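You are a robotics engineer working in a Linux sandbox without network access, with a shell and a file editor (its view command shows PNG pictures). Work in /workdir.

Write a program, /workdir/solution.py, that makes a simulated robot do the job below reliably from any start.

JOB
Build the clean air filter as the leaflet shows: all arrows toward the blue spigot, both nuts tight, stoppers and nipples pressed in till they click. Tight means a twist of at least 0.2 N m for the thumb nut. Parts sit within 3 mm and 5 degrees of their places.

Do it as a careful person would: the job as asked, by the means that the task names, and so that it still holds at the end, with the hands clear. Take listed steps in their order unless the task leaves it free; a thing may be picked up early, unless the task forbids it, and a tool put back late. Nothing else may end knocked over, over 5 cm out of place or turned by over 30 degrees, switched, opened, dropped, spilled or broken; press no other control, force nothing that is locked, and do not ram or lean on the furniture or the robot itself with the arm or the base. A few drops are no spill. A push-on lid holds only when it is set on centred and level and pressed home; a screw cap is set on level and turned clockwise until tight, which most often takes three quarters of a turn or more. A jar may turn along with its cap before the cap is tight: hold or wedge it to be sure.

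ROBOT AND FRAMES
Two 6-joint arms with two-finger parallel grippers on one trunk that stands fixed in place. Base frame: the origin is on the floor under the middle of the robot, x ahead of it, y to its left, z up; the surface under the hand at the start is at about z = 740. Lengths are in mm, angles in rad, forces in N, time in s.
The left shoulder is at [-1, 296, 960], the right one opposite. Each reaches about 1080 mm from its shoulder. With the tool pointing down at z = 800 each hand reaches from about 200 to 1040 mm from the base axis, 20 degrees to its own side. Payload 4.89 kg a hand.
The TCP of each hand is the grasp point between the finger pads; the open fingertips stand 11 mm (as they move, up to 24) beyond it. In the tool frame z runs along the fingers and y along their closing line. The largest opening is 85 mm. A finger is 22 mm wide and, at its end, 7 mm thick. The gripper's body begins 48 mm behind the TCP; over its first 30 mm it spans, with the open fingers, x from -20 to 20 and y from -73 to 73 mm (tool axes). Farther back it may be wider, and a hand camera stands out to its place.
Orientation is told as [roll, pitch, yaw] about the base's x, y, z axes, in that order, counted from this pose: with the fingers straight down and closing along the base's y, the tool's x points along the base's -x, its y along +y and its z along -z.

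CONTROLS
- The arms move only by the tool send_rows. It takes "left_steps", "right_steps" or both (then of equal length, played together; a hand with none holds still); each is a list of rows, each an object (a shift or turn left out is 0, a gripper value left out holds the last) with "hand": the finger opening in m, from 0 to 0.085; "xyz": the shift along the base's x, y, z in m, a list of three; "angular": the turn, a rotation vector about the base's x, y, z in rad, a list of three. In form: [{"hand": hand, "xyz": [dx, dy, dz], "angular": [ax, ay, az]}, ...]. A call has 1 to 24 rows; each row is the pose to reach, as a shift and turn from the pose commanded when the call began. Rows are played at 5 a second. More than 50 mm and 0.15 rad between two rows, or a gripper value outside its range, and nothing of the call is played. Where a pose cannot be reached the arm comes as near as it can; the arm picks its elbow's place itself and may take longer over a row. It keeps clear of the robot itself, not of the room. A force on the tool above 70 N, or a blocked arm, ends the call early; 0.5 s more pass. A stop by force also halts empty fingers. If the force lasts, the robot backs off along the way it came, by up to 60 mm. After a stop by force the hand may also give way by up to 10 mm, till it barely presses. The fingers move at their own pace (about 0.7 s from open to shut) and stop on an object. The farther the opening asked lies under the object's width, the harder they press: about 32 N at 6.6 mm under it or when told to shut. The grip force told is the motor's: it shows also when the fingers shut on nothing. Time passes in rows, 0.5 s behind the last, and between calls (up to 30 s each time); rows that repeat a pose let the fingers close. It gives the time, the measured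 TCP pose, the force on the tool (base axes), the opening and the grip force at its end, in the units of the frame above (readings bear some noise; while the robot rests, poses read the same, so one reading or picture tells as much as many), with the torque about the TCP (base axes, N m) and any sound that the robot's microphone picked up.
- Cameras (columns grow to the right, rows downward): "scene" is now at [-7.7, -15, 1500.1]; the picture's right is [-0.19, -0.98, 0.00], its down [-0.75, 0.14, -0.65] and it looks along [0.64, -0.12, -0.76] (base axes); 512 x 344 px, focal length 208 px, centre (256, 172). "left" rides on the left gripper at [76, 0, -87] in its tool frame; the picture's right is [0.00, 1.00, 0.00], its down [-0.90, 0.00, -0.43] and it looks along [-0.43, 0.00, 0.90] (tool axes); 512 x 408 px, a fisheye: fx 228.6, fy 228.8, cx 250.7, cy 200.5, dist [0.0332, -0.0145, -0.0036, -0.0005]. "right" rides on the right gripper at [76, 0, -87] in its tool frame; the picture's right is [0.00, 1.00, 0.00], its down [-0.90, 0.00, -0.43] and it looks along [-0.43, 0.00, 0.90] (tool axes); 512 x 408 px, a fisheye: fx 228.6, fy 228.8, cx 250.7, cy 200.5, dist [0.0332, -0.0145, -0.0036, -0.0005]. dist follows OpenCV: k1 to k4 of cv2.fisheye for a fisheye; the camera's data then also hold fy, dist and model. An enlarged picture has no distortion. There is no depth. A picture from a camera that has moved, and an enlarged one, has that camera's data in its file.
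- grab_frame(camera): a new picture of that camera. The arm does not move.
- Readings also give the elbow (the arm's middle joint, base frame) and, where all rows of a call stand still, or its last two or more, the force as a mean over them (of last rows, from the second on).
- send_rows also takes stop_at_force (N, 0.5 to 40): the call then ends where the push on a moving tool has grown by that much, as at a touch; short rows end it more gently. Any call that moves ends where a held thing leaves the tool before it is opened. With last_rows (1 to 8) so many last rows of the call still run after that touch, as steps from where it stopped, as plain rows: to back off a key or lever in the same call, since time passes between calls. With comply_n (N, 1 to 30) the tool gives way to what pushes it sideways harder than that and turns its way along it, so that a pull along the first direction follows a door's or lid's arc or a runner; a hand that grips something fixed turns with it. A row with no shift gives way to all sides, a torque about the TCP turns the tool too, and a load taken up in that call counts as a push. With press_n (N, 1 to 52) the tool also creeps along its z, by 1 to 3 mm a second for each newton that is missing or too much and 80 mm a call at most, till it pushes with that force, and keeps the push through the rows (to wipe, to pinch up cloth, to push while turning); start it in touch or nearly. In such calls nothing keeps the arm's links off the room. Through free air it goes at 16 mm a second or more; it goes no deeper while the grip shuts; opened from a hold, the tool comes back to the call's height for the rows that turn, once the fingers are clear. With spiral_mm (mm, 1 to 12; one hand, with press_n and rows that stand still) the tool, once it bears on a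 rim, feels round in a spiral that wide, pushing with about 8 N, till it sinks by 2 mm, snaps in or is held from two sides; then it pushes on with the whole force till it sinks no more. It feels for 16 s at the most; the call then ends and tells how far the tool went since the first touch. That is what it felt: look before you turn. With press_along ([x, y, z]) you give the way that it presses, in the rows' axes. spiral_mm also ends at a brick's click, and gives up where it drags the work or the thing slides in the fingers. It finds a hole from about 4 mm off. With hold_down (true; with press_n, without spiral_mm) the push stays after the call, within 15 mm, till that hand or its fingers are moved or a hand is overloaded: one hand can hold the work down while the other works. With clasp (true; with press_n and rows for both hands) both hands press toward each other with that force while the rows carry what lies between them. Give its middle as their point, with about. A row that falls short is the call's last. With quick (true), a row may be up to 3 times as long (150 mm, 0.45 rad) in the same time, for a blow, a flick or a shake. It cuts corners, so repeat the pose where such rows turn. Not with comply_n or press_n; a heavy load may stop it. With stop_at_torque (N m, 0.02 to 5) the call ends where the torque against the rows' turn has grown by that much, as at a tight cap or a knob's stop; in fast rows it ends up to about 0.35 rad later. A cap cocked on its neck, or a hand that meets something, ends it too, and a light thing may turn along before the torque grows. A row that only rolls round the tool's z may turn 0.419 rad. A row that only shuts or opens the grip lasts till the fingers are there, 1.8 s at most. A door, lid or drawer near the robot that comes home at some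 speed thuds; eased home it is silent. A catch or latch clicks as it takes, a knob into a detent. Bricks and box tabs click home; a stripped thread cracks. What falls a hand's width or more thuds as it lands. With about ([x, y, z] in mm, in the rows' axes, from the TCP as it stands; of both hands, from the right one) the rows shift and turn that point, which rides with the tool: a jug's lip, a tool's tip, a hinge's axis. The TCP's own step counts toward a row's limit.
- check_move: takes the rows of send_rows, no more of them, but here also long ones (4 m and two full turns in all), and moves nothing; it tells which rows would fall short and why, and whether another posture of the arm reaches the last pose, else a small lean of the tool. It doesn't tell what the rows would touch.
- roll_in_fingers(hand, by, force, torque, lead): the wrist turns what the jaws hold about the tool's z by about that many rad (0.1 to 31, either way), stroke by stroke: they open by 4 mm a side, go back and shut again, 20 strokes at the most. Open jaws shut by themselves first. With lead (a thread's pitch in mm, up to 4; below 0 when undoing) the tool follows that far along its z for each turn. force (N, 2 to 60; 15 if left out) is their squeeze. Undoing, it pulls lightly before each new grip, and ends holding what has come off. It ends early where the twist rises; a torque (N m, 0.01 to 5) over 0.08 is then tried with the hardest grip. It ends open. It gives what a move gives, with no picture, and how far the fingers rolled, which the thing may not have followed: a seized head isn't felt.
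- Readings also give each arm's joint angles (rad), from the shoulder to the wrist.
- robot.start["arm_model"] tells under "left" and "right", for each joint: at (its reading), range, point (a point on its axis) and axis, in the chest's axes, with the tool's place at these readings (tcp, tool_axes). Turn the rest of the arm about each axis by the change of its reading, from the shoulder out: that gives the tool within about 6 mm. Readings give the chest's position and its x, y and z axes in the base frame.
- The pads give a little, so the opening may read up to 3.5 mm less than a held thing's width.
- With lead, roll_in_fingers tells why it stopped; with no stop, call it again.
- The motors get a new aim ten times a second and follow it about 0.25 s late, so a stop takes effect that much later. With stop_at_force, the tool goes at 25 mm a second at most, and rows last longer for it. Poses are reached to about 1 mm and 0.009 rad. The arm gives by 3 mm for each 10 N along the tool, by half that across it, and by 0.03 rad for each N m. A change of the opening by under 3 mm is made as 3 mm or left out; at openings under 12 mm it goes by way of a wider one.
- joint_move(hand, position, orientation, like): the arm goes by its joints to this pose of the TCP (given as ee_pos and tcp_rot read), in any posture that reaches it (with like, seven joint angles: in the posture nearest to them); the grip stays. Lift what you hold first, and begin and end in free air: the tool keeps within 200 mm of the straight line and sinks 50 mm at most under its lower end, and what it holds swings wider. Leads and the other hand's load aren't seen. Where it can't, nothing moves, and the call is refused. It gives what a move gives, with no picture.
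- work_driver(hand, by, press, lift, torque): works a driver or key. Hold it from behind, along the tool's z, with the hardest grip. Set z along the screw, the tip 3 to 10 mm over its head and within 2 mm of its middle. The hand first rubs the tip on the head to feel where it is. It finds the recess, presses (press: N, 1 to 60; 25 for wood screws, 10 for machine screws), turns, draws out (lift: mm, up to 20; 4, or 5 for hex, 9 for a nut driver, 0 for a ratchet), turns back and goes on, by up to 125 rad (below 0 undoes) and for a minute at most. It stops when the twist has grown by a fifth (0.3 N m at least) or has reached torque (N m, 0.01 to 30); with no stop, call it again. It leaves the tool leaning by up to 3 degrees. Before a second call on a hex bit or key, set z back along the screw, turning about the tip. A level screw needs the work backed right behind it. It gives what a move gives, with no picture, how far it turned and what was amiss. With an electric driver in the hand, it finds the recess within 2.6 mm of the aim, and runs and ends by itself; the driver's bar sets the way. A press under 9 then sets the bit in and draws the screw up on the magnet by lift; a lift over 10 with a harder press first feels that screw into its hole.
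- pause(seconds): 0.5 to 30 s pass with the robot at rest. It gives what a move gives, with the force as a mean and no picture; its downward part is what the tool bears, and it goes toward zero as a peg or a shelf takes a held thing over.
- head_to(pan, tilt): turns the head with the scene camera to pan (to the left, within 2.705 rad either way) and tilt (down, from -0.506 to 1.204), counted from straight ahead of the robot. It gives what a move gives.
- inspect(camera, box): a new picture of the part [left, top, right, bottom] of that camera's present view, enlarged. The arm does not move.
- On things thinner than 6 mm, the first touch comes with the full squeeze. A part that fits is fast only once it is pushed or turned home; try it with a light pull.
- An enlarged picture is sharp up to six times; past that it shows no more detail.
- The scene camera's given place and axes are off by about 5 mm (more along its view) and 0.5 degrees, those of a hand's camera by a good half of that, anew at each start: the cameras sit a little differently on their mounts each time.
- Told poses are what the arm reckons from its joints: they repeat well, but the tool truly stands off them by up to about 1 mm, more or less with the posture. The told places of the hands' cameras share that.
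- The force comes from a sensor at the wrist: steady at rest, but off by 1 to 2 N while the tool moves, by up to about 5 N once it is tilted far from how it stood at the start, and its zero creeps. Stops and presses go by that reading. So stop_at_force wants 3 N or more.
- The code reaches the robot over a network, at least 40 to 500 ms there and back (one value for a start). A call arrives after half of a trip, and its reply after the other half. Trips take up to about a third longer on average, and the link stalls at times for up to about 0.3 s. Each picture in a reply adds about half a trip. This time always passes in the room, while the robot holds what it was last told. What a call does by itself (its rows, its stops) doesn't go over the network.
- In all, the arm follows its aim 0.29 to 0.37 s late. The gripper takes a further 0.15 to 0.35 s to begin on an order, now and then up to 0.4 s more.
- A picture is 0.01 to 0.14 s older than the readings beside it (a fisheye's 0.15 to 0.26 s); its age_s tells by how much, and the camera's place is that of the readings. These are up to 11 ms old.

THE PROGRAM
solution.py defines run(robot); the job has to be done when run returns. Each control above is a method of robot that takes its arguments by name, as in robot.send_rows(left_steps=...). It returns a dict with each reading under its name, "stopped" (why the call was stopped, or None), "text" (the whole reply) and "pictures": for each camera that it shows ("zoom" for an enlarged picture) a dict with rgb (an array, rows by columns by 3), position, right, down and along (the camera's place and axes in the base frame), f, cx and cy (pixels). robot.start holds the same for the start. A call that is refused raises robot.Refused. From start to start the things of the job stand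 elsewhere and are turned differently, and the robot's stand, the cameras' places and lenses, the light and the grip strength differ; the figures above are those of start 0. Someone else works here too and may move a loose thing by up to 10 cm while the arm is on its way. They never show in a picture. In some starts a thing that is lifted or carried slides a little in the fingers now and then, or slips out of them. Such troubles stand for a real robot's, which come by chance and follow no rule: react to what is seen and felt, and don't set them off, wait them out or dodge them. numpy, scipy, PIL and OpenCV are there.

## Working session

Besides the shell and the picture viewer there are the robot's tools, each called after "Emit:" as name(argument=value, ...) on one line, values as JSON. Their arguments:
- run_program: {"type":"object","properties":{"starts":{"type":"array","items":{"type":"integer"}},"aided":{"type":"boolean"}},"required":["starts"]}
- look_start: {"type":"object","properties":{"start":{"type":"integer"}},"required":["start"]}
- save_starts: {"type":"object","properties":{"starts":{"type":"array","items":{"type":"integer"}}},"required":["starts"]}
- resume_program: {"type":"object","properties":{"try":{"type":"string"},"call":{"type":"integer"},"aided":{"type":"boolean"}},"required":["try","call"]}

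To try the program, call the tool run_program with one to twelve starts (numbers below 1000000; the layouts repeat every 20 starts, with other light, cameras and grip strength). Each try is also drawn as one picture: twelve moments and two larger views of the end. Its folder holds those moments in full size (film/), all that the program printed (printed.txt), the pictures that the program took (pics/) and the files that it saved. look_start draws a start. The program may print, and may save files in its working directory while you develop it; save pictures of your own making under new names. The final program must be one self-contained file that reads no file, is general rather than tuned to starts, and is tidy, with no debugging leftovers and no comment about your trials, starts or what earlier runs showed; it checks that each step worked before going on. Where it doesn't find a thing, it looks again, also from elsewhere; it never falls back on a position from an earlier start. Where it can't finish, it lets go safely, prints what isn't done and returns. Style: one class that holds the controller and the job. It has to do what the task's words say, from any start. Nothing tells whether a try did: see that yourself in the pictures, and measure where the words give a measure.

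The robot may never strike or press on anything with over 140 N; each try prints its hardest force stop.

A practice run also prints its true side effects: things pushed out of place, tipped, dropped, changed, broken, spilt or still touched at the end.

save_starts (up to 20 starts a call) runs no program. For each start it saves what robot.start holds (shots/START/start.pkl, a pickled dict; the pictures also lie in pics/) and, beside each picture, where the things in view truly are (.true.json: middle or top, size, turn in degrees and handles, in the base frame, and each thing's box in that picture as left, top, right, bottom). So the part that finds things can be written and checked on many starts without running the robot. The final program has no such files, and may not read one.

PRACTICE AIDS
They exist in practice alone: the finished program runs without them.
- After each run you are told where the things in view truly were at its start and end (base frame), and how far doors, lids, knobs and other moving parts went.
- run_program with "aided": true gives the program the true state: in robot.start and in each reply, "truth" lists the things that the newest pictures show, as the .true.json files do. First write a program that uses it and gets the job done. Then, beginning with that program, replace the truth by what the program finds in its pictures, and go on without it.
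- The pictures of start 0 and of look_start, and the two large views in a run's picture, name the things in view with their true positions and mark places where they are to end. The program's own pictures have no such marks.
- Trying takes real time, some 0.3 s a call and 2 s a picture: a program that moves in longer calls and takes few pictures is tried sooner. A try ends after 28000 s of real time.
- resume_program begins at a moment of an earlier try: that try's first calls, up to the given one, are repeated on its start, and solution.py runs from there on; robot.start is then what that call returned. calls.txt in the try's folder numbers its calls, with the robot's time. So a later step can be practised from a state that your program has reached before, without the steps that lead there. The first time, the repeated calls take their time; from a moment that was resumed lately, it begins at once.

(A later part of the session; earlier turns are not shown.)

```bash
cd /workdir && cat src/45_grasps.py
```

```text
# ---------------------------------------------------------------- grasps

TILTS = (0, 15, -15, 30, -30, 40, -40, 50, -50)
NUT_GRASP = Thing(pose=shift(z=28.5) @ TOOL_DOWN, width=26, opening=40)


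def holds_of(kind, pose, cramped):
    """Lines to close the jaws along, each with the width, a cost, a point to aim at and how far to go beyond it.

    In cramped places a part is also taken askew or off centre, which is good only for moving it out.
    """
    axes, middle = pose[:3, :3].T, apply(pose, MIDDLES[kind])
    holds = []
    if kind == "cover":
        holds.append((axes[0], 36, 0, apply(pose, 22 * Z), 18))
    elif kind == "cartridge":
        for across, half, cost in zip(axes, CARTRIDGE_HALF, (0, 3, 3)):
            up = unit(Z - across[2] * across)
            rise = (CARTRIDGE_HALF / np.abs(axes @ up + 1e-9)).min()
            holds.append((across, 2 * half, cost, middle + up * max(rise - 10, 0), 9))
    else:
        (bottom, _), *_, (top, _) = PROFILES[kind]
        width, depth = (26, 5.5) if kind == "nut" else (16, 7)
        rims = [(pose @ turn(Z, a))[:3, 1] for a in range(0, 180, 20)]
        holds += [(across, width, 0, middle, depth) for across in rims]
        holds.append((axes[2], top - bottom, 5, apply(pose, (top + bottom) / 2 * Z), depth))
    holds = [hold for hold in holds if abs(hold[0][2]) < 0.6]
    if not cramped or (kind in PROFILES and abs(axes[2, 2]) > 0.8):
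        return holds
    offsets, skews = ((-16, 0, 16), (0,)) if kind == "cartridge" else ((-5, 0, 5), range(-39, 40, 13))
    return [(turn(Z, skew)[:3, :3] @ across, width + abs(skew) / 8, cost + abs(skew) / 8 + bool(offset),
             aim + offset * unit(np.cross(Z, across)), depth)
            for (across, width, cost, aim, depth), offset, skew in product(holds, offsets, skews)
            if width == 16 or abs(skew) < 15]


def grasps_of(kind, pose, cramped=False):
    """Ways to grasp a part that rests at the pose: the tool's pose in the part's frame, and what each costs."""
    if kind == "cover":
        pose = np.eye(4)
    floor = apply(pose, part_points(kind))[:, 2].min() + (10 if kind == "cover" else 1)
    grasps = []
    for (across, width, cost, aim, depth), tilt in product(holds_of(kind, pose, cramped), TILTS):
        up = unit(Z - across[2] * across)
        ahead, aside = turn(across, tilt)[:3, :3] @ -up, turn(across, tilt - np.sign(tilt) * 90)[:3, :3] @ up
        sin, cos = abs(np.sin(np.radians(tilt))), np.cos(np.radians(tilt))
        height = (aim[2] - floor - abs(across[2]) * (width / 2 + 12)) / up[2]
        deepest = min(depth, (height - 2 * sin) / cos)
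        for deep in [deepest] + [deep for deep in (0.3, -2.2) if abs(tilt) >= 30 and deep < deepest]:
            tip = aim + deep * ahead + aside * max(0.0, 11 - (height - deep * cos) / max(sin, 1e-3)) * bool(tilt)
            shallow = np.interp(deep, [-2.2, 0.3, 5], [3, 1, 0])
            for flip, (gap, tight) in product((1, -1), ((14, 0), (7, 2))) if deep > -2.5 else ():
                tool = shift(*(tip - fingertip(width) * ahead))
                tool[:3, :3] = np.stack([np.cross(flip * across, ahead), flip * across, ahead], 1)
                grasps.append(Thing(pose=inv(pose) @ tool, width=width, opening=width + gap,
                                    cost=cost + abs(tilt) / 15 + shallow + tight))
    return grasps


def spins(kind, pose):
    """The poses that are as good as this one for an upright part."""
    return [pose @ turn(Z, a) for a in range(0, 360, 20)] if kind in PROFILES else [pose]


def hover_over(pose, opening):
    """The tool pose above a grasp from which the camera checks it."""
    return raised(shift(z=30) @ pose, TABLE_Z + 78, opening)


def lookout(kind, seat, grip, opening):
    """The tool pose above a seat from which the camera sees it past the held part, and not too flatly."""
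    tool, level = seat @ inv(grip), CRUISE_Z - 20 * (kind == "cartridge")
    tool = raised(shift(*-25 * tool[:2, 2]) @ tool, level, opening, apply(grip, part_points(kind)))
    return shift(z=max(0.0, seat[2, 3] + 100 - (tool @ CAMERA)[2, 3])) @ tool


def lean_cost(tool):
    lean = np.degrees(np.arccos(np.clip(-tool[2, 2], -1, 1)))
    return lean / 30 + (lean / 42) ** 4 if lean < 65 else np.inf


def visit_cost(hand, pose, opening, boxes, spare=0.035):
    """How tight it is for the hand to come straight down to the pose; infinite if the arm has not that much to spare."""
    if clearances(hand, pose[None], opening, boxes)[0] < 0.5:
        return np.inf
    top = raised(shift(z=70) @ pose, CRUISE_Z, opening)
    column = np.array([*(shift(z=z) @ pose for z in (6, 18, 35, 60)), top])
    gap = clearances(hand, column, opening, boxes).min()
    leeway, rolls, _ = posture(hand, column)
    return np.inf if gap < 1.5 or leeway.min() < spare else max(0.0, 7 - gap) + 0.3 * abs(rolls[0])


def release_cost(hand, kind, tool, width, boxes, seated):
    """Like visit_cost, for letting go of a part; a nut on its stud also needs the upright hand to turn."""
    if not seated:
        return visit_cost(hand, shift(z=0.7) @ tool, min(width + 14, 85), boxes, spare=0.15)
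    if kind == "nut":
        if tool[2, 2] > -0.9997:
            return np.inf
        gaps = clearances(hand, np.array([tool @ turn(Z, a) for a in range(0, 360, 40)]), width + 12, boxes)
        if gaps[gaps > -99].min(initial=99) < 0.5:
            return np.inf
    poor_view = kind in PLUGS and tool[2, 0] < -0.3
    return visit_cost(hand, tool, width + 7, boxes) + 2 * poor_view


def possible_picks(kind, pose, scene, cramped=False):
    """The hands and grasps that might take a part from the pose; how tight they are is worked out when needed."""
    return [Thing(hand=hand, grasp=grasp, tool=pose @ grasp.pose, tightness=None,
                  cost=grasp.cost + lean_cost(pose @ grasp.pose) + 1.5 * (hand != scene.active))
            for grasp, hand in product(grasps_of(kind, pose, cramped), SIDE)]


def pick_cost(pick, scene):
    """Like visit_cost, for a grasp: the fingers also need room as they close, and one that has failed is shunned."""
    if clearances(pick.hand, pick.tool[None], pick.grasp.width, scene.boxes)[0] < -1:
        return np.inf
    repeats = sum(distance(pick.tool, tool) < 8 and abs(pick.tool[:3, 1] @ tool[:3, 1]) > 0.97 for tool in scene.failed)
    return visit_cost(pick.hand, pick.tool, pick.grasp.opening, scene.boxes) + 5 * repeats


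def best_transfer(kind, picks, targets, scene, seated):
    """The best of the picks for bringing a part to one of the target poses, or None."""
    best = Thing(cost=np.inf)
    bounds = [pick.cost + lean_cost(targets[0] @ pick.grasp.pose) for pick in picks]
    for i, target in product(np.argsort(bounds), targets):
        pick, hand, grasp = picks[i], picks[i].hand, picks[i].grasp
        if bounds[i] >= best.cost - 0.5:
            break
        if pick.tightness is None:
            pick.tightness = pick_cost(pick, scene)
        if bounds[i] + pick.tightness < best.cost - 0.5:
            tool, grip = shift(z=4 * (seated and kind in PLUGS)) @ target @ grasp.pose, inv(grasp.pose)
            cost = bounds[i] + pick.tightness + release_cost(hand, kind, tool, grasp.width, scene.boxes, seated)
            if cost < best.cost:
                end = lookout(kind, target, grip, grasp.width) if seated else tool
                if crossing(hand, pick.tool, end, grasp.width, scene.room, apply(grip, part_points(kind))) is not None:
                    best = Thing(hand=hand, grasp=grasp, target=target, seated=seated, cost=cost)
    return best if best.cost < np.inf else None


def free_spots(table, boxes, near):
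    """Places on the table with much room around them, the best first."""
    spots = apply(table, [(x, y, 0) for x, y in product(range(-290, 60, 20), range(-360, 380, 20))])
    standing = [box for box in boxes if inv(box[0])[2, 3] > TABLE_Z]
    gap = box_distances(spots + 10 * Z, standing).min(0)
    merit = np.minimum(gap, 110) - 0.03 * np.linalg.norm(spots - near, axis=1)
    merit -= 0.05 * np.linalg.norm(spots[:, :2] - (540, -50), axis=1)
    chosen = []
    for i in np.argsort(-merit):
        if gap[i] > 42 and all(np.linalg.norm(spots[i] - spot) > 70 for spot in chosen):
            chosen.append(spots[i])
    return chosen[:6]


def best_relay(kind, picks, rests, scene, suits):
    """A transfer to a free place on the table, into one of the rests and a pose that suits; None if there is none."""
    for spot, rest in product(scene.spots, rests):
        targets = [shift(*spot) @ turn(Z, yaw) @ rest for yaw in range(0, 360, 45)]
        while targets and (plan := best_transfer(kind, picks, targets, scene, False)):
            if suits(plan.target):
                return plan
            targets = [target for target in targets if target is not plan.target]
    return None


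def plan_for(kind, pose, seat, scene):
    """The next transfer that takes a part toward its seat: straight there, or first to a rest on the table."""
    def to_seat(start):
        return best_transfer(kind, possible_picks(kind, start, scene), spins(kind, seat), scene, True)

    def easy_to_seat(start):
        onward = to_seat(start)
        return onward and onward.cost < 12

    def relay(start, rests, suits, cramped=False):
        return best_relay(kind, possible_picks(kind, start, scene, cramped), rests, scene, suits)

    def to_rest(start):
        return relay(start, [RESTS[kind]], lambda laid: True)

    def to_halfway(start):
        return to_rest(start) or relay(start, HALFWAY_RESTS[kind], to_rest)

    direct = to_seat(pose) if kind != "cartridge" or pose[2, 2] > 0.9 else None
    if kind == "cover" or (direct and direct.cost < 14):
        return direct
    for cramped in (False, True):
        plan = (relay(pose, [RESTS[kind]], easy_to_seat, cramped) or direct or relay(pose, [RESTS[kind]], to_seat, cramped)
                or relay(pose, HALFWAY_RESTS[kind], to_rest, cramped) or relay(pose, HEADSTANDS[kind], to_halfway, cramped))
        if plan:
            return plan
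    return None
```

```bash
cd /workdir && cat src/50_control.py
```

```text
class FilterBuilder:
    """Drives the robot and builds the filter. A step that goes wrong raises RuntimeError."""

    def __init__(self, robot):
        self.robot = robot
        self.state = robot.start
        self.mount = {hand: np.eye(4) for hand in SIDE}
        self.ground = {hand: np.zeros(3) for hand in SIDE}
        self.active = "left"
        self.fixtures = {}
        self.loose = []
        self.fitted = []
        self.held = None
        self.lost_at = None
        self.failed_grasps = []

    # ------------------------------------------------------------ what is where

    def things(self, without=None):
        return [thing for thing in (*self.fixtures.values(), *self.loose, *self.fitted) if thing is not without]

    def obstacles(self, without=None):
        return boxes_of(self.things(without))

    def room(self):
        """What a travelling arm keeps clear of: the walls, the leaflet and a layer over everything on the table."""
        table, leaflet = self.fixtures["table"], self.fixtures["leaflet"]
        return boxes_of([table, leaflet]) + placed_boxes(table.pose, [(-350, 350, -500, 500, 0, CRUISE_Z - TABLE_Z - 14)])

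    def scene_for(self, part):
        """What the planning of a transfer needs to know."""
        boxes = self.obstacles(part)
        spots = free_spots(self.fixtures["table"].pose, boxes, part.pose[:3, 3])
        return Thing(boxes=boxes, room=self.room(), spots=spots, active=self.active, failed=self.failed_grasps)

    def seat_of(self, step):
        return self.fixtures["housing"].pose @ step.seat

    def filter_top(self):
        """The cover once it is on, and else the housing."""
        return next((part for part in self.fitted if part.kind == "cover"), self.fixtures["housing"])

    def move_filter(self, pose_of_top):
        change = pose_of_top @ inv(self.filter_top().pose)
        for thing in (self.fixtures["housing"], *self.fitted):
            thing.pose = change @ thing.pose

    def wanted(self):
        return STEPS[len(self.fitted):]

    def named_parts(self):
        """Pairs the steps still to do with the parts that look most like theirs, or with None."""
        steps, parts = self.wanted(), self.loose + [self.held.part] if self.held else self.loose
        costs = np.array([[unlikeness(part.look, step) - 0.2 * part.score if part.kind == step.kind else 9.0
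                           for part in parts] + [0.35] * len(steps) for step in steps])
        return [(steps[i], parts[j] if j < len(parts) else None) for i, j in zip(*linear_sum_assignment(costs))]

    def parts_for(self, step):
        return [part for named, part in self.named_parts() if named.name == step.name and part]

    def missing(self):
        return list({step.name: step for step, part in self.named_parts() if part is None}.values())

    def forget(self, part):
        self.loose = [other for other in self.loose if other is not part]

    def lose(self, part, why):
        """Notes that a part is not where it was thought to be, and ends the attempt."""
        self.forget(part)
        self.lost_at = middle_of(part)
        raise RuntimeError(why)

    # ------------------------------------------------------------ moving

    def call(self, control, **arguments):
        """Uses one of the robot's controls and keeps its readings. Returns why it stopped, or None."""
        self.state = getattr(self.robot, control)(**arguments)
        return self.state["stopped"]

    def tool(self, hand):
        pose = shift(*self.state[f"{hand}_ee_pos"])
        pose[:3, :3] = Rotation.from_euler("xyz", self.state[f"{hand}_tcp_rot"]).as_matrix()
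        return pose @ TOOL_DOWN

    def opening(self, hand):
        return self.state[f"{hand}_width"]

    def load(self, hand):
        """Points on the part that the hand holds, in the tool's frame."""
        return apply(self.held.grip, part_points(self.held.part.kind)) if self.held and self.held.hand == hand else None

    def play(self, hand, poses, opening=None, **options):
        """Sends the poses as rows. Returns why the robot stopped, or None."""
        grip = {} if opening is None else {"hand": opening / 1000}
        base = self.tool(hand)
        for first in range(0, len(poses), 24):
            batch = poses[first:first + 24]
            rows = [{"xyz": ((pose - base)[:3, 3] / 1000).tolist(), "angular": rotvec_between(base, pose).tolist(), **grip}
                    for pose in batch]
            if self.call("send_rows", **{f"{hand}_steps": rows}, **options):
                break
            base = batch[-1]
        return self.state["stopped"]

    def glide(self, hand, goal, step=45.0, **options):
        return self.play(hand, [*sweep(hand, self.tool(hand), goal, step), goal], **options)

    def settle(self, hand, goal, opening=None):
        """Goes straight to a pose nearby and corrects what the arm leaves over."""
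        for _ in range(3):
            if stopped := self.glide(hand, goal, opening=opening):
                raise RuntimeError(stopped)
            if distance(self.tool(hand), goal) < 0.6:
                return

    def align_over(self, hand, goal, opening=None):
        self.settle(hand, shift(z=self.tool(hand)[2, 3] - goal[2, 3]) @ goal, opening)

    def lower(self, hand, goal, force, beyond):
        """Goes straight down to a little beyond the goal, or until a touch. Returns the height left."""
        height = distance(self.tool(hand), goal)
        heights = [*np.linspace(height, 4, int(height / 20) + 2)[1:-1], *np.arange(min(height, 4), -beyond, -2), -beyond]
        stopped = self.play(hand, [shift(z=z) @ goal for z in heights], stop_at_force=force)
        if stopped and "as was asked" not in stopped:
            raise RuntimeError(stopped)
        return self.tool(hand)[2, 3] - goal[2, 3]

    def rise(self, hand, height):
        self.glide(hand, shift(z=height) @ self.tool(hand), 25)

    def grip(self, hand, opening):
        self.call("send_rows", **{f"{hand}_steps": [{"hand": min(opening, 85) / 1000}]})
        return self.opening(hand)

    def draw_in(self, hand):
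        """Lifts the hand above everything and takes it a stretch toward the middle of its reach."""
        top = raised(self.tool(hand), CRUISE_Z, self.opening(hand), self.load(hand))
        self.glide(hand, top)
        self.glide(hand, shift(*90 * unit(HUB[hand] - top[:3, 3])) @ top)

    def move(self, hand, goal, opening=None):
        """Goes straight up, across the table and straight down to the goal."""
        for _ in range(3):
            start, load, widest = self.tool(hand), self.load(hand), max(opening or 0, self.opening(hand))
            across = crossing(hand, start, goal, widest, self.room(), load)
            if across is None:
                self.draw_in(hand)
                continue
            if load is not None and not self.missing():
                across = lowered(hand, across, widest, self.obstacles(), load, (start, goal))
            stops = [start, across[0], *across, across[-1], goal, goal]
            if stopped := self.play(hand, [row for a, b in zip(stops, stops[1:]) for row in sweep(hand, a, b)], opening):
                raise RuntimeError(stopped)
            if distance(self.tool(hand), goal) < 3 and degrees_between(self.tool(hand), goal) < 2:
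                return
        raise RuntimeError(f"the {hand} arm does not get there")

    def travel(self, hand, goal, opening=None):
        """Moves one hand to the goal, with the other one out of its way."""
        if distance(self.tool(OTHER[hand]), PARK[OTHER[hand]]) > 20:
            self.move(OTHER[hand], PARK[OTHER[hand]])
        self.active = hand
        self.move(hand, goal, opening)

    # ------------------------------------------------------------ looking

    def snap(self, hand, point=None, radius=None):
        """A picture from the hand's camera: all that it sees, or enlarged around a point."""
        tool = self.tool(hand)
        if point is None:
            shot = self.robot.grab_frame(camera=hand)["pictures"][hand]
        else:
            lens = picture_of(self.robot.start["pictures"][hand])
            lens.pose = tool @ CAMERA @ self.mount[hand]
            half = np.clip(lens.focal[0] * np.arctan(radius / np.linalg.norm(lens.pose[:3, 3] - point)), 30, 200)
            middle = np.clip(project(lens, point), half, np.array(lens.rgb.shape[1::-1]) - half)
            box = [round(value) for value in (*(middle - half), *(middle + half))]
            shot = self.robot.inspect(camera=hand, box=box)["pictures"]["zoom"]
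        pic = picture_of(shot, self.mount[hand], tool, self.opening(hand))
        pic.ground = self.ground[hand]
        return pic

    def snap_part(self, hand, kind, pose, radius=45):
        return self.snap(hand) if kind == "cover" else self.snap(hand, apply(pose, MIDDLES[kind]), radius)

    def go_view(self, point, range_, hands=tuple(SIDE), yaws=range(-135, 181, 45), leans=(0, 15, 30)):
        """Brings a camera to where it looks at the point from that far. Returns its hand, or None."""
        boxes, options = self.obstacles() + self.room(), []
        leaflet = boxes_of([self.fixtures["leaflet"]])
        for hand in hands:
            views = list(product(yaws, leans))
            poses = np.array([raised(shift(*point) @ turn(Z, yaw) @ turn(Y, -lean) @ shift(76 - 0.09 * range_, 0, range_ - 87)
                                     @ TOOL_DOWN, CRUISE_Z + 5, 85) for yaw, lean in views])
            rolls = posture(hand, np.array([self.tool(hand), *poses]))[1]
            for pose, (_, lean), roll, gap in zip(poses, views, rolls[1:], clearances(hand, poses, 85, boxes)):
                if gap > 15 and not hidden(np.asarray(point, float), (pose @ CAMERA)[:3, 3], leaflet):
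                    cost = abs(lean - leans[0]) + 4 * abs(roll - rolls[0]) + 10 * (hand != self.active)
                    options.append((cost, hand, pose))
        for _, hand, pose in sorted(options, key=lambda option: option[0]):
            if crossing(hand, self.tool(hand), pose, 85, self.room()) is not None:
                self.travel(hand, pose, 85)
                return hand
        return None

    def views_around(self, point, range_, radius):
        """Enlarged pictures of a point: one from above, and then slanting ones from three sides."""
        sides = [(range(-135, 181, 45), (0, 15, 30))] + [((yaw, yaw - 30, yaw + 30), (30, 15)) for yaw in (-120, 0, 120)]
        return [self.snap(hand, point, radius) for yaws, leans in sides
                if (hand := self.go_view(point, range_, yaws=yaws, leans=leans))]

    def find_room(self):
        """Finds the table, the leaflet, the housing and the block from high above. Tells whether it did."""
        pics = [self.snap(hand) for hand in SIDE]
        for ahead, pitch in ((440, 15), (540, 10), (400, 25)):
            for hand, y in (("left", 200), ("right", -290)):
                self.glide(hand, shift(ahead, y, 1200) @ turn(Y, -pitch) @ TOOL_DOWN, opening=85)
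            pics += [self.snap(hand) for hand in SIDE]
            if found := find_fixtures(pics):
                self.fixtures = {kind: Thing(kind=kind, pose=pose) for kind, pose in found.items()}
                return True
        return False

    def calibrate(self, hand):
        """Measures how the hand's camera sits and sees, from views of the housing and the block. Tells whether it could."""
        marks = [self.fixtures["housing"], self.fixtures["block"]]
        point = (marks[0].pose[:3, 3] + marks[1].pose[:3, 3]) / 2 + 50 * SIDE[hand] * Y
        views = [((-135, -90), 15, 250), ((0,), 30, 270), ((0,), 0, 190), ((90,), 15, 230), ((135, 160), 0, 270)]
        pics = [self.snap(hand) for yaws, lean, range_ in views
                if self.go_view(point, range_, [hand], np.multiply(yaws, SIDE[hand]), [lean])]
        error, poses, score = fit_mount(pics, [EDGES[mark.kind] for mark in marks], [mark.pose for mark in marks])
        self.note("calibrate", hand, score, error, np.eye(4))
        if score > 0.55:
            self.mount[hand] = self.mount[hand] @ error
            marks[0].pose, marks[1].pose = poses
            standing = boxes_of([*marks, self.fixtures["leaflet"]])
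            self.ground[hand] = np.nanmedian([table_colour(pic, self.fixtures["table"].pose, standing) for pic in pics], 0)
        return score > 0.55

    def get_bearings(self):
        for _ in range(3):
            if self.find_room() and all(self.calibrate(hand) for hand in SIDE):
                return
            if self.fixtures:
                self.travel("left", PARK["left"])
        raise RuntimeError("the table, the leaflet or the housing was not found")
```

```bash
cd /workdir && cat src/60_job.py src/90_run.py
```

```text
    def relocate(self, kind, point, heights):
        """Looks around a point for the housing or the cover, lying level. Returns its pose, or None."""
        hand = self.go_view(np.array([*point[:2], TABLE_Z]), 330)
        if hand is None:
            return None
        pics = [self.snap(hand)]
        pose, score = max((locate(pics, EDGES[kind], point, 330, z, 1.5, np.arange(0, 360, 1.5)) for z in heights),
                          key=lambda f: f[1])
        self.note("relocate", kind, score, pose, pose)
        return red_to_blue(pics, kind, pose) if score > 0.45 else None

    def search_points(self, near):
        """Places on the table to look at, the nearest first, and then again from between them."""
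        table = self.fixtures["table"].pose
        for xs, ys in (((-230, 0), (-360, -120, 120, 360)), ((200,), (-360, 360)), ((-280, -115, 90), range(-420, 421, 210))):
            points = list(apply(table, [(x, y, 0) for x, y in product(xs, ys)]))
            while points:
                near = points.pop(np.argmin([np.linalg.norm(point - near) for point in points]))
                yield near

    def on_table(self, point):
        return (np.abs(apply(inv(self.fixtures["table"].pose), point)[:2]) < (352, 502)).all()

    def observe(self, point):
        """Looks down on a part of the table: notes the small parts that rest there as usual, and those that have gone."""
        if hand := self.go_view(point, 380):
            pic = self.snap(hand, point, 180)
            for part in self.loose:
                if part.kind != "cover" and has_gone(pic, part, self.obstacles(part)):
                    self.forget(part)
            large = [thing for thing in self.things() if thing.kind in LARGE]
            seen = [part for part in find_parts(pic, point, 220, boxes_of(large)) if self.on_table(middle_of(part))]
            self.loose = distinct(self.loose + seen)

    def examine(self, part):
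        """The part as close views from all sides show it, or None if they do not bear it out."""
        pics = self.views_around(middle_of(part), 190, 35 if part.kind in PROFILES else 60)
        found = identify(pics, part, self.things(part)) if pics else None
        self.note("examine", part.kind, found.score if found else 0, found.pose if found else part.pose, part.pose)
        return found if found and found.score > 0.68 else None

    def look_for_fallen(self, point):
        """Looks around a point from several sides for the missing parts, in any attitude."""
        pics = self.views_around(point + 30 * Z, 300, 130)
        for step in self.missing() if len(pics) > 1 else ():
            for guess in find_fallen(pics, step, point, self.things()) if step.kind != "cover" else ():
                self.note("fallen", guess.kind, guess.score, guess.pose, np.eye(4))
                if self.missing() and self.on_table(middle_of(guess)) and not overlaps(guess, self.loose + self.fitted):
                    self.loose += filter(None, [self.examine(guess)])

    def look_for_cover(self, near):
        front = apply(self.fixtures["table"].pose, [(-240, y, 0) for y in (0, -200, 200)])
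        for point in (near, *front, *self.search_points(near)):
            pose = self.relocate("cover", point, [TABLE_Z + 8])
            if pose is not None:
                self.loose.append(Thing(kind="cover", pose=pose, look=np.zeros(4), score=1.0))
                return

    def survey(self, step):
        """Looks for the parts that are not accounted for: first where one was lost, and then all over the table."""
        lost_at, self.lost_at = self.lost_at, None
        near = np.array([*(apply(self.fixtures["table"].pose, (-240, 0, 0)) if lost_at is None else lost_at)[:2], TABLE_Z])
        if any(missed.kind == "cover" for missed in self.missing()):
            self.look_for_cover(near)
        searches = [] if lost_at is None else [(self.observe, near), (self.look_for_fallen, near)]
        for search, point in searches + [(self.observe, point) for point in self.search_points(near)]:
            if self.missing():
                search(point)
        for point in sorted(self.search_points(near), key=lambda point: np.linalg.norm(point - near)):
            if not self.parts_for(step):
                self.look_for_fallen(point)

    def confirm(self, hand, part):
        """Takes a close look at a loose part, and corrects its pose and its look."""
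        kind, boxes = part.kind, self.obstacles(part)
        pic = self.snap_part(hand, kind, part.pose)
        guesses = [part.pose, part.pose @ OVERTURNED[kind]] if kind in PROFILES else [part.pose]
        pose, score = max((track([pic], EDGES[kind], guess, (9, 9, 0, 0, 0, 12), boxes=boxes) for guess in guesses),
                          key=lambda f: f[1])
        pose = right_way_round([pic], pose, boxes) if kind == "cartridge" else pose
        look, fill = (part.look, 1.0) if kind == "cover" else look_of(pic, kind, pose)
        self.note("confirm", f"{kind} fill {fill:.2f} {look}", score, pose, part.pose)
        if score < 0.45 or (fill < 0.35 and score < 0.7):
            self.lose(part, "it is no longer where it was")
        part.pose, part.look, part.score = pose, look, max(part.score, score)

    def measure_seat(self, hand, step):
        """Corrects the filter's pose from a picture of the housing, or of the cover on it. Tells whether it is there."""
        mark = self.filter_top()
        pic = self.snap(hand, self.seat_of(step)[:3, 3], 90) if mark.kind == "cover" else self.snap(hand)
        opaque = [part for part in self.fitted if part.kind in PROFILES]
        if self.held and step.kind != "cover":
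            opaque.append(Thing(kind=step.kind, pose=self.tool(hand) @ self.held.grip))
        pose, score = track([pic], EDGES[mark.kind], mark.pose, (6, 6, 0, 0, 0, 1), boxes=boxes_of(opaque))
        self.note("seat", mark.kind, score, pose, mark.pose)
        if score > 0.45:
            self.move_filter(pose)
        return score > 0.45

    def measure_grip(self):
        """Corrects the pose of the held part in the hand. Tells whether it is seen there."""
        hand, kind = self.held.hand, self.held.part.kind
        tool = self.tool(hand)
        pose, sight = tool @ self.held.grip, (tool @ turn(Y, -35))[:3, :3]
        pic = self.snap_part(hand, kind, pose, 45 if kind == "cartridge" else 28)
        limits = (6, 4.5, 1.5, 1, 12, 1) if kind in PLUGS else (10, 1.5, 12, 2, 16, 2)
        found, score = track([pic], EDGES[kind], pose, limits, sight)
        self.note("grip", kind, score, inv(tool) @ found, self.held.grip)
        if score > 0.5:
            self.held.grip = inv(tool) @ found
        return score > 0.5

    def seen_on_seat(self, hand, step, heights=(0,)):
        """The pose of the step's part if the hand's camera shows it at one of these heights over its seat, or None."""
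        kind, seat = step.kind, self.seat_of(step) @ shift(z=0.7 * (step.kind in PLUGS))
        pic = self.snap_part(hand, kind, seat)
        boxes = boxes_of([self.fixtures["housing"]]) if kind == "cartridge" else ()
        pose, score = max((fit([pic], EDGES[kind], shift(z=z) @ seat, (1.5, 1.5, 0.3, 0, 0, 0.5), boxes=boxes) for z in heights),
                          key=lambda f: f[1])
        look, fill = (step.look, 1.0) if kind == "cover" else look_of(pic, kind, pose)
        self.note("seated", f"{kind} fill {fill:.2f} unl {unlikeness(look, step):.2f}", score, pose, seat)
        centred, alike = np.linalg.norm((pose - seat)[:2, 3]) < 3.5, unlikeness(look, step) < 0.5
        return pose if score > 0.54 and centred and alike and (fill > 0.2 or kind == "nipple") else None

    def check_seated(self, hand, step):
        if self.seen_on_seat(hand, step) is None:
            self.lost_at = self.seat_of(step)[:3, 3]
            raise RuntimeError("it is not seen in its place")

    # ------------------------------------------------------------ handling

    def plan(self, part, step):
        plan = plan_for(part.kind, part.pose, self.seat_of(step), self.scene_for(part))
        if plan is None:
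            self.lose(part, "no way to take it was found")
        return plan

    def approach(self, part, step):
        """Brings a hand over a loose part, as it really lies. Returns the plan for taking it."""
        for _ in range(4):
            plan, planned = self.plan(part, step), part.pose
            self.travel(plan.hand, hover_over(part.pose @ plan.grasp.pose, plan.grasp.opening), max(plan.grasp.opening, 50))
            self.confirm(plan.hand, part)
            if all(part is not other for other in self.parts_for(step)):
                raise RuntimeError("another part was taken for it")
            if distance(planned, part.pose) < 4 and degrees_between(planned, part.pose) < 12:
                return plan
        return self.lose(part, "it does not lie still")

    def take(self, part, hand, grasp):
        """Closes the hand that hovers over a part on it."""
        goal = part.pose @ grasp.pose
        self.align_over(hand, goal, grasp.opening)
        if self.lower(hand, goal, 6, beyond=0) > 2.5:
            self.lose(part, "the fingers met something on their way down")
        width = self.grip(hand, 0)
        self.note("grasp", part.kind, width, self.tool(hand), goal)
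        if abs(width - grasp.width) > 5:
            self.grip(hand, grasp.opening)
            self.lose(part, "the fingers did not close on it")
        self.forget(part)
        self.held = Thing(hand=hand, part=part, grip=inv(self.tool(hand)) @ part.pose, width=width)

    def lift(self):
        """Lifts the part just grasped, unless something holds it back."""
        hand, part = self.held.hand, self.held.part
        top = shift(z=30) @ self.tool(hand)
        if all(self.glide(hand, top, 10, stop_at_force=12 if part.kind == "cover" else 6) for _ in range(3)):
            self.let_go(14)
            self.lose(part, "it is stuck")
        self.check_hold()

    def still_holds(self):
        """Whether the fingers still have their part; if not, notes where it was lost."""
        if self.held and self.opening(self.held.hand) < self.held.width - 6:
            self.held, self.lost_at = None, self.tool(self.held.hand)[:3, 3]
        return self.held is not None

    def check_hold(self):
        if not self.still_holds():
            raise RuntimeError("it slipped out of the fingers")

    def let_go(self, gap):
        hand, self.held = self.held.hand, None
        self.grip(hand, self.opening(hand) + gap)

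    def set_down(self, target):
        """Puts the held part on the table."""
        held, hand = self.held, self.held.hand
        self.travel(hand, shift(z=35) @ target @ inv(held.grip))
        self.check_hold()
        self.measure_grip()
        goal = target @ inv(held.grip)
        self.align_over(hand, goal)
        self.lower(hand, goal, 4, beyond=4)
        self.let_go(14)
        self.rise(hand, 60)
        held.part.pose = target
        self.loose.append(held.part)

    def put_aside(self):
        """Puts the held part on a free place, so that it can be taken anew."""
        held, kind, tool = self.held, self.held.part.kind, self.tool(self.held.hand)
        pick = Thing(hand=held.hand, grasp=Thing(pose=inv(held.grip), width=held.width), tool=tool, cost=0, tightness=0)
        rests = [RESTS[kind], *HALFWAY_RESTS[kind], *HEADSTANDS[kind]] if kind in RESTS else []
        plan = best_relay(kind, [pick], rests, self.scene_for(held.part), lambda laid: True)
        self.set_down(plan.target if plan else held.part.pose)

    def free_hand(self):
        """Gets rid of what the hand holds: on a free place if there is a way to one, and else on what lies below."""
        hand = self.active
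        for _ in range(3):
            self.rise(hand, 30)
            if not self.still_holds():
                return
            with suppress(RuntimeError, self.robot.Refused):
                self.put_aside()
        if self.still_holds():
            self.lower(hand, moved_to(self.tool(hand), [*self.tool(hand)[:2, 3], TABLE_Z]), 4, beyond=0)
            self.let_go(14)
            self.lost_at = self.tool(hand)[:3, 3]
            self.rise(hand, 60)

    def insert(self, step, target):
        """Brings the held part down onto its seat; where it does not go in, it is measured anew and tried a little aside."""
        held, hand, housing = self.held, self.held.hand, self.fixtures["housing"]
        seat = inv(housing.pose) @ target
        for attempt, (x, y) in enumerate([(0, 0), (0, 0), (1, 0), (-1, 0), (0, 1), (0, -1)]):
            self.travel(hand, lookout(step.kind, housing.pose @ seat, held.grip, held.width))
            self.check_hold()
            if not self.measure_seat(hand, step):
                raise RuntimeError("the housing is not where it was")
            if not self.measure_grip():
                raise RuntimeError("it is not seen between the fingers")
            goal = housing.pose @ shift(x, y, STANDOFF[step.kind]) @ seat @ inv(held.grip)
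            if step.kind == "nut" and degrees_between(goal, upright(goal)) < 4:
                goal = upright(goal)
            if release_cost(hand, step.kind, shift(z=3.5) @ goal, held.width - 2, self.obstacles(), True) == np.inf:
                raise RuntimeError("it has slid too far in the fingers")
            self.glide(hand, shift(z=self.tool(hand)[2, 3] - goal[2, 3]) @ goal)
            self.settle(hand, shift(z=ENTRY[step.kind] + 7) @ goal)
            left = self.lower(hand, goal, 7, beyond=4)
            self.note("insert", step.kind, left, self.tool(hand), goal)
            if step.kind in PLUGS and 2 < left < 4.5:
                left = self.lower(hand, goal, 12, beyond=3)
                self.note("insert", "again", left, self.tool(hand), goal)
            if step.kind in PLUGS and left > 2 and attempt:
                self.play(hand, [self.tool(hand)] * 3, press_n=9, spiral_mm=3, press_along=[0, 0, -1])
                left = self.tool(hand)[2, 3] - goal[2, 3]
                self.note("insert", "spiral", left, self.tool(hand), goal)
            self.check_hold()
            if left < (2 if step.kind in PLUGS else 2.5):
                return
        raise RuntimeError("it would not go in")

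    def tighten(self, step):
        """Screws down the nut that the hand holds on its stud; one that binds at once is taken off again."""
        held, hand = self.held, self.held.hand
        home = (self.seat_of(step) @ inv(held.grip))[2, 3]
        self.play(hand, [self.tool(hand)] * 3, press_n=8)
        self.held, self.lost_at = None, self.seat_of(step)[:3, 3]
        for _ in range(6):
            self.call("roll_in_fingers", hand=hand, by=31, lead=1.25, torque=0.33)
            height, tight = self.tool(hand)[2, 3] - home, "rose to the torque" in self.state["text"]
            self.note("roll", "nut", height, self.tool(hand), self.tool(hand))
            if tight and height < 5:
                return
            if tight:
                self.call("roll_in_fingers", hand=hand, by=-31, lead=-1.25)
                self.held = held if abs(self.opening(hand) - held.width) < 3 else None
                break
            if height < -1:
                self.rise(hand, -height)
        raise RuntimeError("it did not get tight")

    def best_visit(self, pose, opening):
        """The hand and the turn about the upright with which it is best to come down to a tool pose."""
        boxes = self.obstacles()
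        return min(product(SIDE, (pose @ turn(Z, a) for a in range(0, 360, 30))),
                   key=lambda visit: visit_cost(*visit, opening, boxes) + 3 * (visit[0] != self.active))

    def regain(self, step, pose):
        """Takes hold of a nut that is on its stud already."""
        hand, goal = self.best_visit(pose @ NUT_GRASP.pose, NUT_GRASP.opening)
        self.travel(hand, shift(z=40) @ goal, NUT_GRASP.opening)
        self.take(Thing(kind="nut", pose=goal @ inv(NUT_GRASP.pose), look=step.look, score=1.0), hand, NUT_GRASP)

    def press_home(self, step):
        """Presses a plug that stands in its hole with the closed fingertips, till it clicks."""
        hand, goal = self.best_visit(self.seat_of(step) @ shift(z=PROFILES[step.kind][-1][0] + fingertip(0)) @ TOOL_DOWN, 0)
        self.travel(hand, shift(z=40) @ goal, 0)
        self.check_seated(hand, step)
        for force in (28, 38):
            self.settle(hand, shift(z=8) @ goal)
            stopped = self.play(hand, [shift(z=z) @ goal for z in np.arange(6, -16, -1.5)], stop_at_force=force)
            clicked, height = "snap" in self.state["text"], self.tool(hand)[2, 3] - goal[2, 3]
            self.note("press", step.kind, clicked, self.tool(hand), goal)
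            self.rise(hand, 20)
            if clicked:
                return
        if not stopped or abs(height) > 1:
            raise RuntimeError("it did not click")

    def place(self, step, failures):
        """Fetches the step's part. Tells whether it is on its seat now, or has only been moved to a better place."""
        if self.lost_at is not None or not self.parts_for(step):
            self.survey(step)
        parts = sorted(self.parts_for(step), key=lambda part: distance(part.pose, self.seat_of(step)))
        if not parts:
            raise LookupError(f"the {step.name} was not found")
        part = parts[failures // 2 % len(parts)]
        if part.score < 0.6 and (found := self.examine(part)):
            vars(part).update(vars(found))
        plan = self.approach(part, step)
        self.failed_grasps.append(part.pose @ plan.grasp.pose)
        self.take(part, plan.hand, plan.grasp)
        self.lift()
        self.failed_grasps.pop()
        if plan.seated:
            self.insert(step, plan.target)
        else:
            self.set_down(plan.target)
        return plan.seated

    def fasten(self, step):
        """Tightens, presses or just lets go of the part on its seat, and checks the result."""
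        hand = self.active
        if self.held:
            if step.kind == "nut":
                self.tighten(step)
            else:
                self.let_go(7)
            self.rise(hand, 45)
        if step.kind in PLUGS:
            self.press_home(step)
        else:
            self.check_seated(hand, step)

    def recover(self, step, hopeful):
        """After a failed attempt, frees the hand and looks at the filter. Tells whether the part can be fastened."""
        self.free_hand()
        hand = self.go_view(self.seat_of(step)[:3, 3], 200)
        if not (hand and self.measure_seat(hand, step)):
            top = self.filter_top()
            if (pose := self.relocate(top.kind, top.pose[:3, 3], [top.pose[2, 3]])) is not None:
                self.move_filter(pose)
        elif hopeful and any(missed.name == step.name for missed in self.missing()):
            pose = self.seen_on_seat(hand, step, (0, 3, 6, 9) if step.kind == "nut" else (0,))
            if pose is not None and step.kind == "nut":
                self.regain(step, pose)
            return pose is not None
        return False

    def do_step(self, step):
        """Works on a step till it is done, looking anew after each attempt that went wrong."""
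        failures, troubled = 0, False
        for _ in range(14):
            try:
                if (troubled and self.recover(step, failures % 5 > 0)) or self.place(step, failures):
                    self.fasten(step)
                    self.fitted.append(Thing(kind=step.kind, pose=self.seat_of(step)))
                    self.lost_at = None
                    return
                troubled = False
            except (RuntimeError, self.robot.Refused) as trouble:
                print(f"{step.name}: {trouble}")
                self.note_trouble(step, trouble)
                failures, troubled = failures + 1, True
        raise RuntimeError(f"gave up on the {step.name}")

    def withdraw(self):
        """Puts down what is still held and takes both hands away."""
        for hand in (self.active, OTHER[self.active]):
            try:
                if self.held:
                    self.free_hand()
                self.move(hand, PARK[hand], 85)
            except (RuntimeError, self.robot.Refused) as trouble:
                print(trouble)
                self.rise(hand, 60)

    def build(self):
        try:
            self.get_bearings()
            for step in STEPS:
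                self.do_step(step)
        except (RuntimeError, LookupError, self.robot.Refused) as trouble:
            print(trouble)
        if self.fixtures:
            self.withdraw()
        print("Not done: " + ", ".join(step.name for step in self.wanted()) if self.wanted() else "The filter is built.")


def run(robot):
    FilterBuilder(robot).build()
```

```bash
cd /workdir && cat dbg.py && cat t5.py && cat t20.py && cat t9.py && cat dev.py | head -60
```

```text
import pickle as _pk, time as _time, traceback as _tb
np.set_printoptions(precision=2,suppress=True,linewidth=170)
def heading(v): return np.degrees(np.arctan2(v[1],v[0]))
def desc(T): return 'None' if T is None else f'({T[0,3]:.1f},{T[1,3]:.1f},{T[2,3]:.1f}) yaw {heading(T[:3,0]):.1f} up {np.round(T[:3,2],3)}'
_STD=('time_s','left_','right_','chest','head pan','truth')
class _Rob:
    def __init__(s,r,log): s._r=r; s._log=log; s.start=r.start; s.Refused=r.Refused; s.n=0; s.truth=None
    def __getattr__(s,k):
        f=getattr(s._r,k)
        def g(**a):
            r=f(**a); s.n+=1
            if r.get('pictures') and 'truth' in r: s.truth=r['truth']
            return r
        return g
class Dbg(FilterBuilder):
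    n=0
    def __init__(s,robot):
        s.log=open('log.txt','w',buffering=1); super().__init__(_Rob(robot,None))
    def p(s,*a): print(*a,file=s.log)
    def call(s,control,**a):
        r=super().call(control,**a)
        ex=[l[:300] for l in s.state['text'].split('\n') if l and not l.startswith(_STD) and 'joints allow' not in l and 'hardest' not in l and 'as was asked' not in l]
        if ex: s.p(f'   #{s.robot.n} t{s.state["time_s"]} {control}',ex)
        return r
    def snap(s,hand,point=None,radius=None):
        p=super().snap(hand,point,radius); s.n+=1
        d=dict(vars(p),rgb=p.rgb.astype('u1'),fields={},hand=hand,point=point,radius=radius,tool=s.tool(hand),t=s.state['time_s'],
               fixtures={k:v.pose for k,v in s.fixtures.items()},held=s.held and (s.held.part.kind,s.held.grip),opening=s.opening(hand),
               loose=[dict(vars(t)) for t in s.loose],fitted=[dict(vars(t)) for t in s.fitted],truth=s.robot.truth,call=s.robot.n,mount=dict(s.mount))
        _pk.dump(d,open(f'p{s.n:03d}.pkl','wb')); p.n=s.n
        return p
    def get_bearings(s):
        super().get_bearings()
        for k,v in s.fixtures.items(): s.p(k,desc(v.pose))
    def note(s,what,kind,val,T,T0):
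        if T is None: T=T0=np.eye(4)
        d=(T-T0)[:3,3]; r=np.degrees(rotvec_between(T0,T))
        s.p(f'  [{s.n}] #{s.robot.n} t{s.state["time_s"]:.0f} {what} {kind} {val:.2f} d {d} r {r}', f"F {s.state[s.active+'_wrist_force']} z {T[2,3]:.1f}" if what in('insert','press','roll') else desc(T) if what in('examine','fallen','relocate') else '')
    def plan(s,part,step):
        t=_time.process_time(); p=super().plan(part,step); g=part.pose@p.grasp.pose; h=p.target@p.grasp.pose
        s.p(f'PLAN {step.name} at {part.pose[:3,3]} up {part.pose[:3,2]} {p.hand} w{p.grasp.width} o{p.grasp.opening} tilt {np.degrees(np.arccos(min(1,-g[2,2]))):.0f}>{np.degrees(np.arccos(min(1,-h[2,2]))):.0f} cam {"high" if h[2,0]>0.01 else "low"} cost {p.cost:.1f}', 'direct' if p.seated else f'relay {p.target[:3,3]}', f'{_time.process_time()-t:.1f}s #{s.robot.n}')
        return p
    def survey(s,step):
        s.p(f'SURVEY BEGIN [{s.n}] lost_at',s.lost_at,[m.name for m in s.missing()])
        super().survey(step); nm={id(p):st.name for st,p in s.named_parts()}
        s.p('SURVEY t',s.state['time_s'],f'[{s.n}]','; '.join(f"{nm.get(id(p),'?'+p.kind)[:7]} {p.pose[0,3]:.0f},{p.pose[1,3]:.0f} {p.score:.2f}" for p in s.loose),'MISSING',[m.name for m in s.missing()])
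    def look_for_fallen(s,point):
        s.p(f'LOOKFALLEN [{s.n+1}] {point}',[m.name for m in s.missing()]); super().look_for_fallen(point)
    def note_trouble(s,step,trouble):
        s.snap(s.active)
        s.p(f'TROUBLE [{s.n}] #{s.robot.n} t{s.state["time_s"]} {step.name}: {trouble}; tool {desc(s.tool(s.active))} w {s.opening(s.active)}')
    drop={}
    def play(s,hand,poses,opening=None,**o):
        k=s.held and s.held.hand==hand and s.held.part.kind
        if k and not o and len(poses)>8 and not getattr(s.held,'rolled',0):
            s.held.rolled=1; p,n=s.drop.get(k,(0,0))
            if n and s.rng.random()<p:
                s.drop[k]=(p,n-1); i=int(s.rng.integers(0,min(len(poses)-5,19))); base=s.tool(hand); w=s.opening(hand)
                rows=[{"xyz":((q-base)[:3,3]/1000).tolist(),"angular":rotvec_between(base,q).tolist(),"hand":0 if j<i else min(w+14,85)/1000} for j,q in enumerate(poses[:i+4])]
                s.call('send_rows',**{hand+'_steps':rows}); s.grip(hand,0); s.p(f'INJECT {k} row {i}/{len(poses)} tool {desc(s.tool(hand))}')
                return 'the held thing left the tool (injected)'
        return super().play(hand,poses,opening,**o)
from dev import *
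import sys
TAB={0:(750,-135),1:(752,-78),2:(750,-129),3:(700,-80),4:(801,-82),5:(752,-130),6:(750,-80),7:(748,-76),8:(802,-132),9:(751,-185),10:(708,-79),11:(652,-180),12:(653,-178),13:(651,-176),14:(751,-76),15:(798,-77),16:(751,-79),17:(752,-131),18:(802,-80),19:(750,-79)}
LF={0:(122,48,-2),1:(94,-99,3),2:(105,-52,2),3:(111,48,-7),5:(95,73,2),7:(94,86,2),8:(100,43,-6),9:(92,-8,-5),10:(110,43,0),12:(132,-18,0),13:(102,-81,6),15:(114,39,-2),16:(106,55,-6),19:(107,18,-1)}
NAME={'housing cover':'cover','blanking stopper':'stopper'}
def mkscene(things,part,act):
    boxes=boxes_of(things); tab=[t for t in things if t.kind=='table'][0].pose
    room=boxes_of(t for t in things if t.kind in('table','leaflet'))+placed_boxes(tab,[(-350,350,-500,500,0,108)])
    return Thing(boxes=boxes,room=room,active=act,failed=[],spots=free_spots(tab,boxes,part[:3,3]))
def lean(T): return np.degrees(np.arccos(min(1,-T[2,2])))
def pdesc(pl,pose): 
    a,b=pose@pl.grasp.pose,pl.target@pl.grasp.pose
    return f"{'' if pl.seated else 'R'}w{pl.grasp.width:.0f}{pl.hand[0]}{lean(a):.0f}>{lean(b):.0f}{'' if lean(b)<10 else 'hi' if b[2,0]>0 else 'lo'}/{pl.cost:.0f}"
if __name__=='__main__':
  for s in map(int,sys.argv[1:]):
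    tab=shift(*TAB[s],740); lf=LF.get(s,(125,0,0))
    things=[Thing(kind='table',pose=tab),Thing(kind='leaflet',pose=tab@shift(lf[0],lf[1],4)@turn(Z,lf[2])@turn(Y,29)),Thing(kind='block',pose=tab@shift(-157,0,16)@turn(Z,90))]
    if s==12: things[-1].pose=shift(494,-201,756)@turn(Z,-86.3)
    loose=[]; nip=['red nipple','blue nipple']
    for t in truth(s):
        n=NAME.get(t['name'],t['name']); T=shift(*t['centre'])@turn(Z,t['yaw'])
        if n=='filter housing': H=shift(z=25)@T; things.append(Thing(kind='housing',pose=H)); continue
        if n=='pressure nipple': n=nip.pop()
        k=[x.kind for x in STEPS if x.name==n][0]
        T={'cartridge':T,'cover':shift(z=-7)@T,'nut':shift(z=-7)@T,'stopper':T@turn(Z,180)@turn(Y,90)@shift(z=-3),'nipple':T@turn(Y,90)@shift(z=-10.5)}[k]
        loose.append(Thing(kind=k,pose=T,name=n))
    act='left'; out=[]; t0=time.time()
    for st in STEPS:
        c=[p for p in loose if p.name==st.name]; seat=H@st.seat
        if c:
            p=c[0]; loose=[q for q in loose if q is not p]; pose=p.pose; d=[]
            for _ in range(3):
                pl=plan_for(p.kind,pose,seat,mkscene(things+loose,pose,act))
                if not pl: d.append(f'NONE{pose[:2,3].round()}'); break
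                d.append(pdesc(pl,pose)); act=pl.hand; pose=pl.target
                if pl.seated: break
            if len(d)>1 or not pl or pl.cost>6: out.append(st.name[:3]+':'+'+'.join(d))
        things.append(Thing(kind=st.kind,pose=seat))
    print(s,' '.join(out),f'{time.time()-t0:.0f}s',flush=True)
from t5 import *
p=RP('014_start310',69); things=[t for t in scene(p)]
pose=shift(532,-445,740)@OVERTURNED['nut']
things=[t for t in things if t.kind in LARGE+('table',) or distance(t.pose,pose)>25]
H=p.fixtures['housing']; st=STEPS[9]; act='right'; d=[]; t0=time.time()
for _ in range(5):
    pl=plan_for('nut',pose,H@st.seat,mkscene(things,pose,act))
    if not pl: d.append('NONE'); break
    d.append(pdesc(pl,pose)); act=pl.hand; pose=pl.target
    if pl.seated: break
print(d,time.time()-t0)
from t5 import *
for f in sys.argv[1:]:
  for run,name,good,things,F in pickle.load(open(f,'rb')):
    if not good: continue
    p=good[0]; st=[s for s in STEPS if s.name==name][0]; H=[t for t in things if t.kind=='housing'][0].pose
    pose=p.pose; d=[]; act='right'; t0=time.time()
    things=[t for t in things if t.kind in LARGE+('table',) or distance(t.pose,pose)>20]
    for _ in range(4):
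        pl=plan_for(p.kind,pose,H@st.seat,mkscene(things,pose,act))
        if not pl: d.append(f'NONE'); break
        d.append(pdesc(pl,pose)); act=pl.hand; pose=pl.target
        if pl.seated: break
    print(run[9:],name[:6],'inH',(inv(H)@p.pose)[:3,3].round(),'zs',p.pose[2,:3],' + '.join(d),f'{time.time()-t0:.0f}s',flush=True)
import glob,pickle,json,time
import numpy as np, cv2
from PIL import Image
_src=''.join(open(f).read() for f in sorted(glob.glob('/workdir/src/[1-8]*.py'))); open('/workdir/v/all.py','w').write(_src); exec(compile(_src,'/workdir/v/all.py','exec'))
np.set_printoptions(precision=2,suppress=True,linewidth=160)
def mk(p): return picture_of(p)
def LP(f): return mk(pickle.load(open(f,'rb')))
def LJ(f):
    p={k:(np.array(v) if isinstance(v,list) else v) for k,v in json.load(open(f+'.json')).items()}; p['rgb']=np.array(Image.open(f+'.png').convert('RGB')); return mk(p)
def toolpose(r,h):
    T=shift(*r[h+'_ee_pos']); T[:3,:3]=Rotation.from_euler('xyz',r[h+'_tcp_rot']).as_matrix(); return T@TOOL_DOWN
def startpics(s):
    st=pickle.load(open(f'/workdir/shots/{s}/start.pkl','rb'))
    return [picture_of(st['pictures'][h],tool=toolpose(st,h)) for h in ('left','right')],st
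def truth(s):
    T={}
    for cn in ['scene','left','right']:
        for t in json.load(open(f'/workdir/shots/{s%20}/pics/000_{cn}.true.json'))['things']: T[(t['name'],tuple(t['centre']))]=t
    return list(T.values())
def overlay(pic,items,k=2,gamma=.7):
    im=(255*(cv2.resize(pic.rgb.astype('f4'),None,fx=k,fy=k,interpolation=cv2.INTER_CUBIC).clip(0,255)/255)**gamma).astype('u1')
    for it in items:
        e,T=it[:2]; e=EDGES[e] if isinstance(e,str) else e
        if T is None: continue
        rows=visible_edges(pic,e,T)
        if not len(rows): continue
        uv=(draw_edges(pic,rows,T)[0]+.5)*k-.5
        for q in uv: cv2.circle(im,(int(round(q[0])),int(round(q[1]))),0 if k<2 else 1,(0,255,0),-1)
        if len(it)>2: cv2.putText(im,it[2],(int(uv[:,0].min()),int(uv[:,1].min())-3),0,.45,(255,255,0))
    return im
def sheet(ims,n,out='/workdir/v/a.png'):
    h=max(i.shape[0] for i in ims); w=max(i.shape[1] for i in ims)
    M=np.zeros((h*((len(ims)+n-1)//n),w*n,3),'u1')
    for k,i in enumerate(ims): M[(k//n)*h:(k//n)*h+i.shape[0],(k%n)*w:(k%n)*w+i.shape[1]]=i
    Image.fromarray(M).save(out)
def desc(T): return 'None' if T is None else f'({T[0,3]:.2f},{T[1,3]:.2f},{T[2,3]:.2f}) yaw {heading(T[:3,0]):.2f} up {np.round(T[:3,2],3)}'
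def RP(run,n):
    d=pickle.load(open(f'/workdir/runs/{run}/p{n:03d}.pkl','rb')); d['rgb']=d['rgb'].astype('f4'); return Thing(**d)
def RPS(run): return [RP(run,int(f[-7:-4])) for f in sorted(glob.glob(f'/workdir/runs/{run}/p???.pkl'))]
def heading(v): return np.degrees(np.arctan2(v[1],v[0]))
_G={}
def grounds(run):
    if run not in _G:
        g={}
        for n in range(3,16):
            p=RP0(run,n)
            if p.radius is None and p.fixtures: g.setdefault(p.hand,[]).append(table_colour(p,p.fixtures['table'],boxes_of(Thing(kind=k,pose=v) for k,v in p.fixtures.items() if k!='table')))
        _G[run]={h:np.nanmedian(v,0) for h,v in g.items()}
    return _G[run]
RP0=RP
def RP(run,n):
    p=RP0(run,n)
    if not hasattr(p,'ground'): p.ground=grounds(run)[p.hand]
    return p
def scene(p): return [Thing(kind=k,pose=v) for k,v in p.fixtures.items()]+[Thing(**t) for t in p.loose+p.fitted]
def records(run):
    for l in open(f'/workdir/runs/{run}/log.txt'):
        if l.startswith('DROP'):
            w=l.split('[')[0].split(); a,b=int(w[-2]),int(w[-1]); name=' '.join(w[1:-2])
            yield name,[RP(run,n) for n in range(b,a-1,-1)]
```

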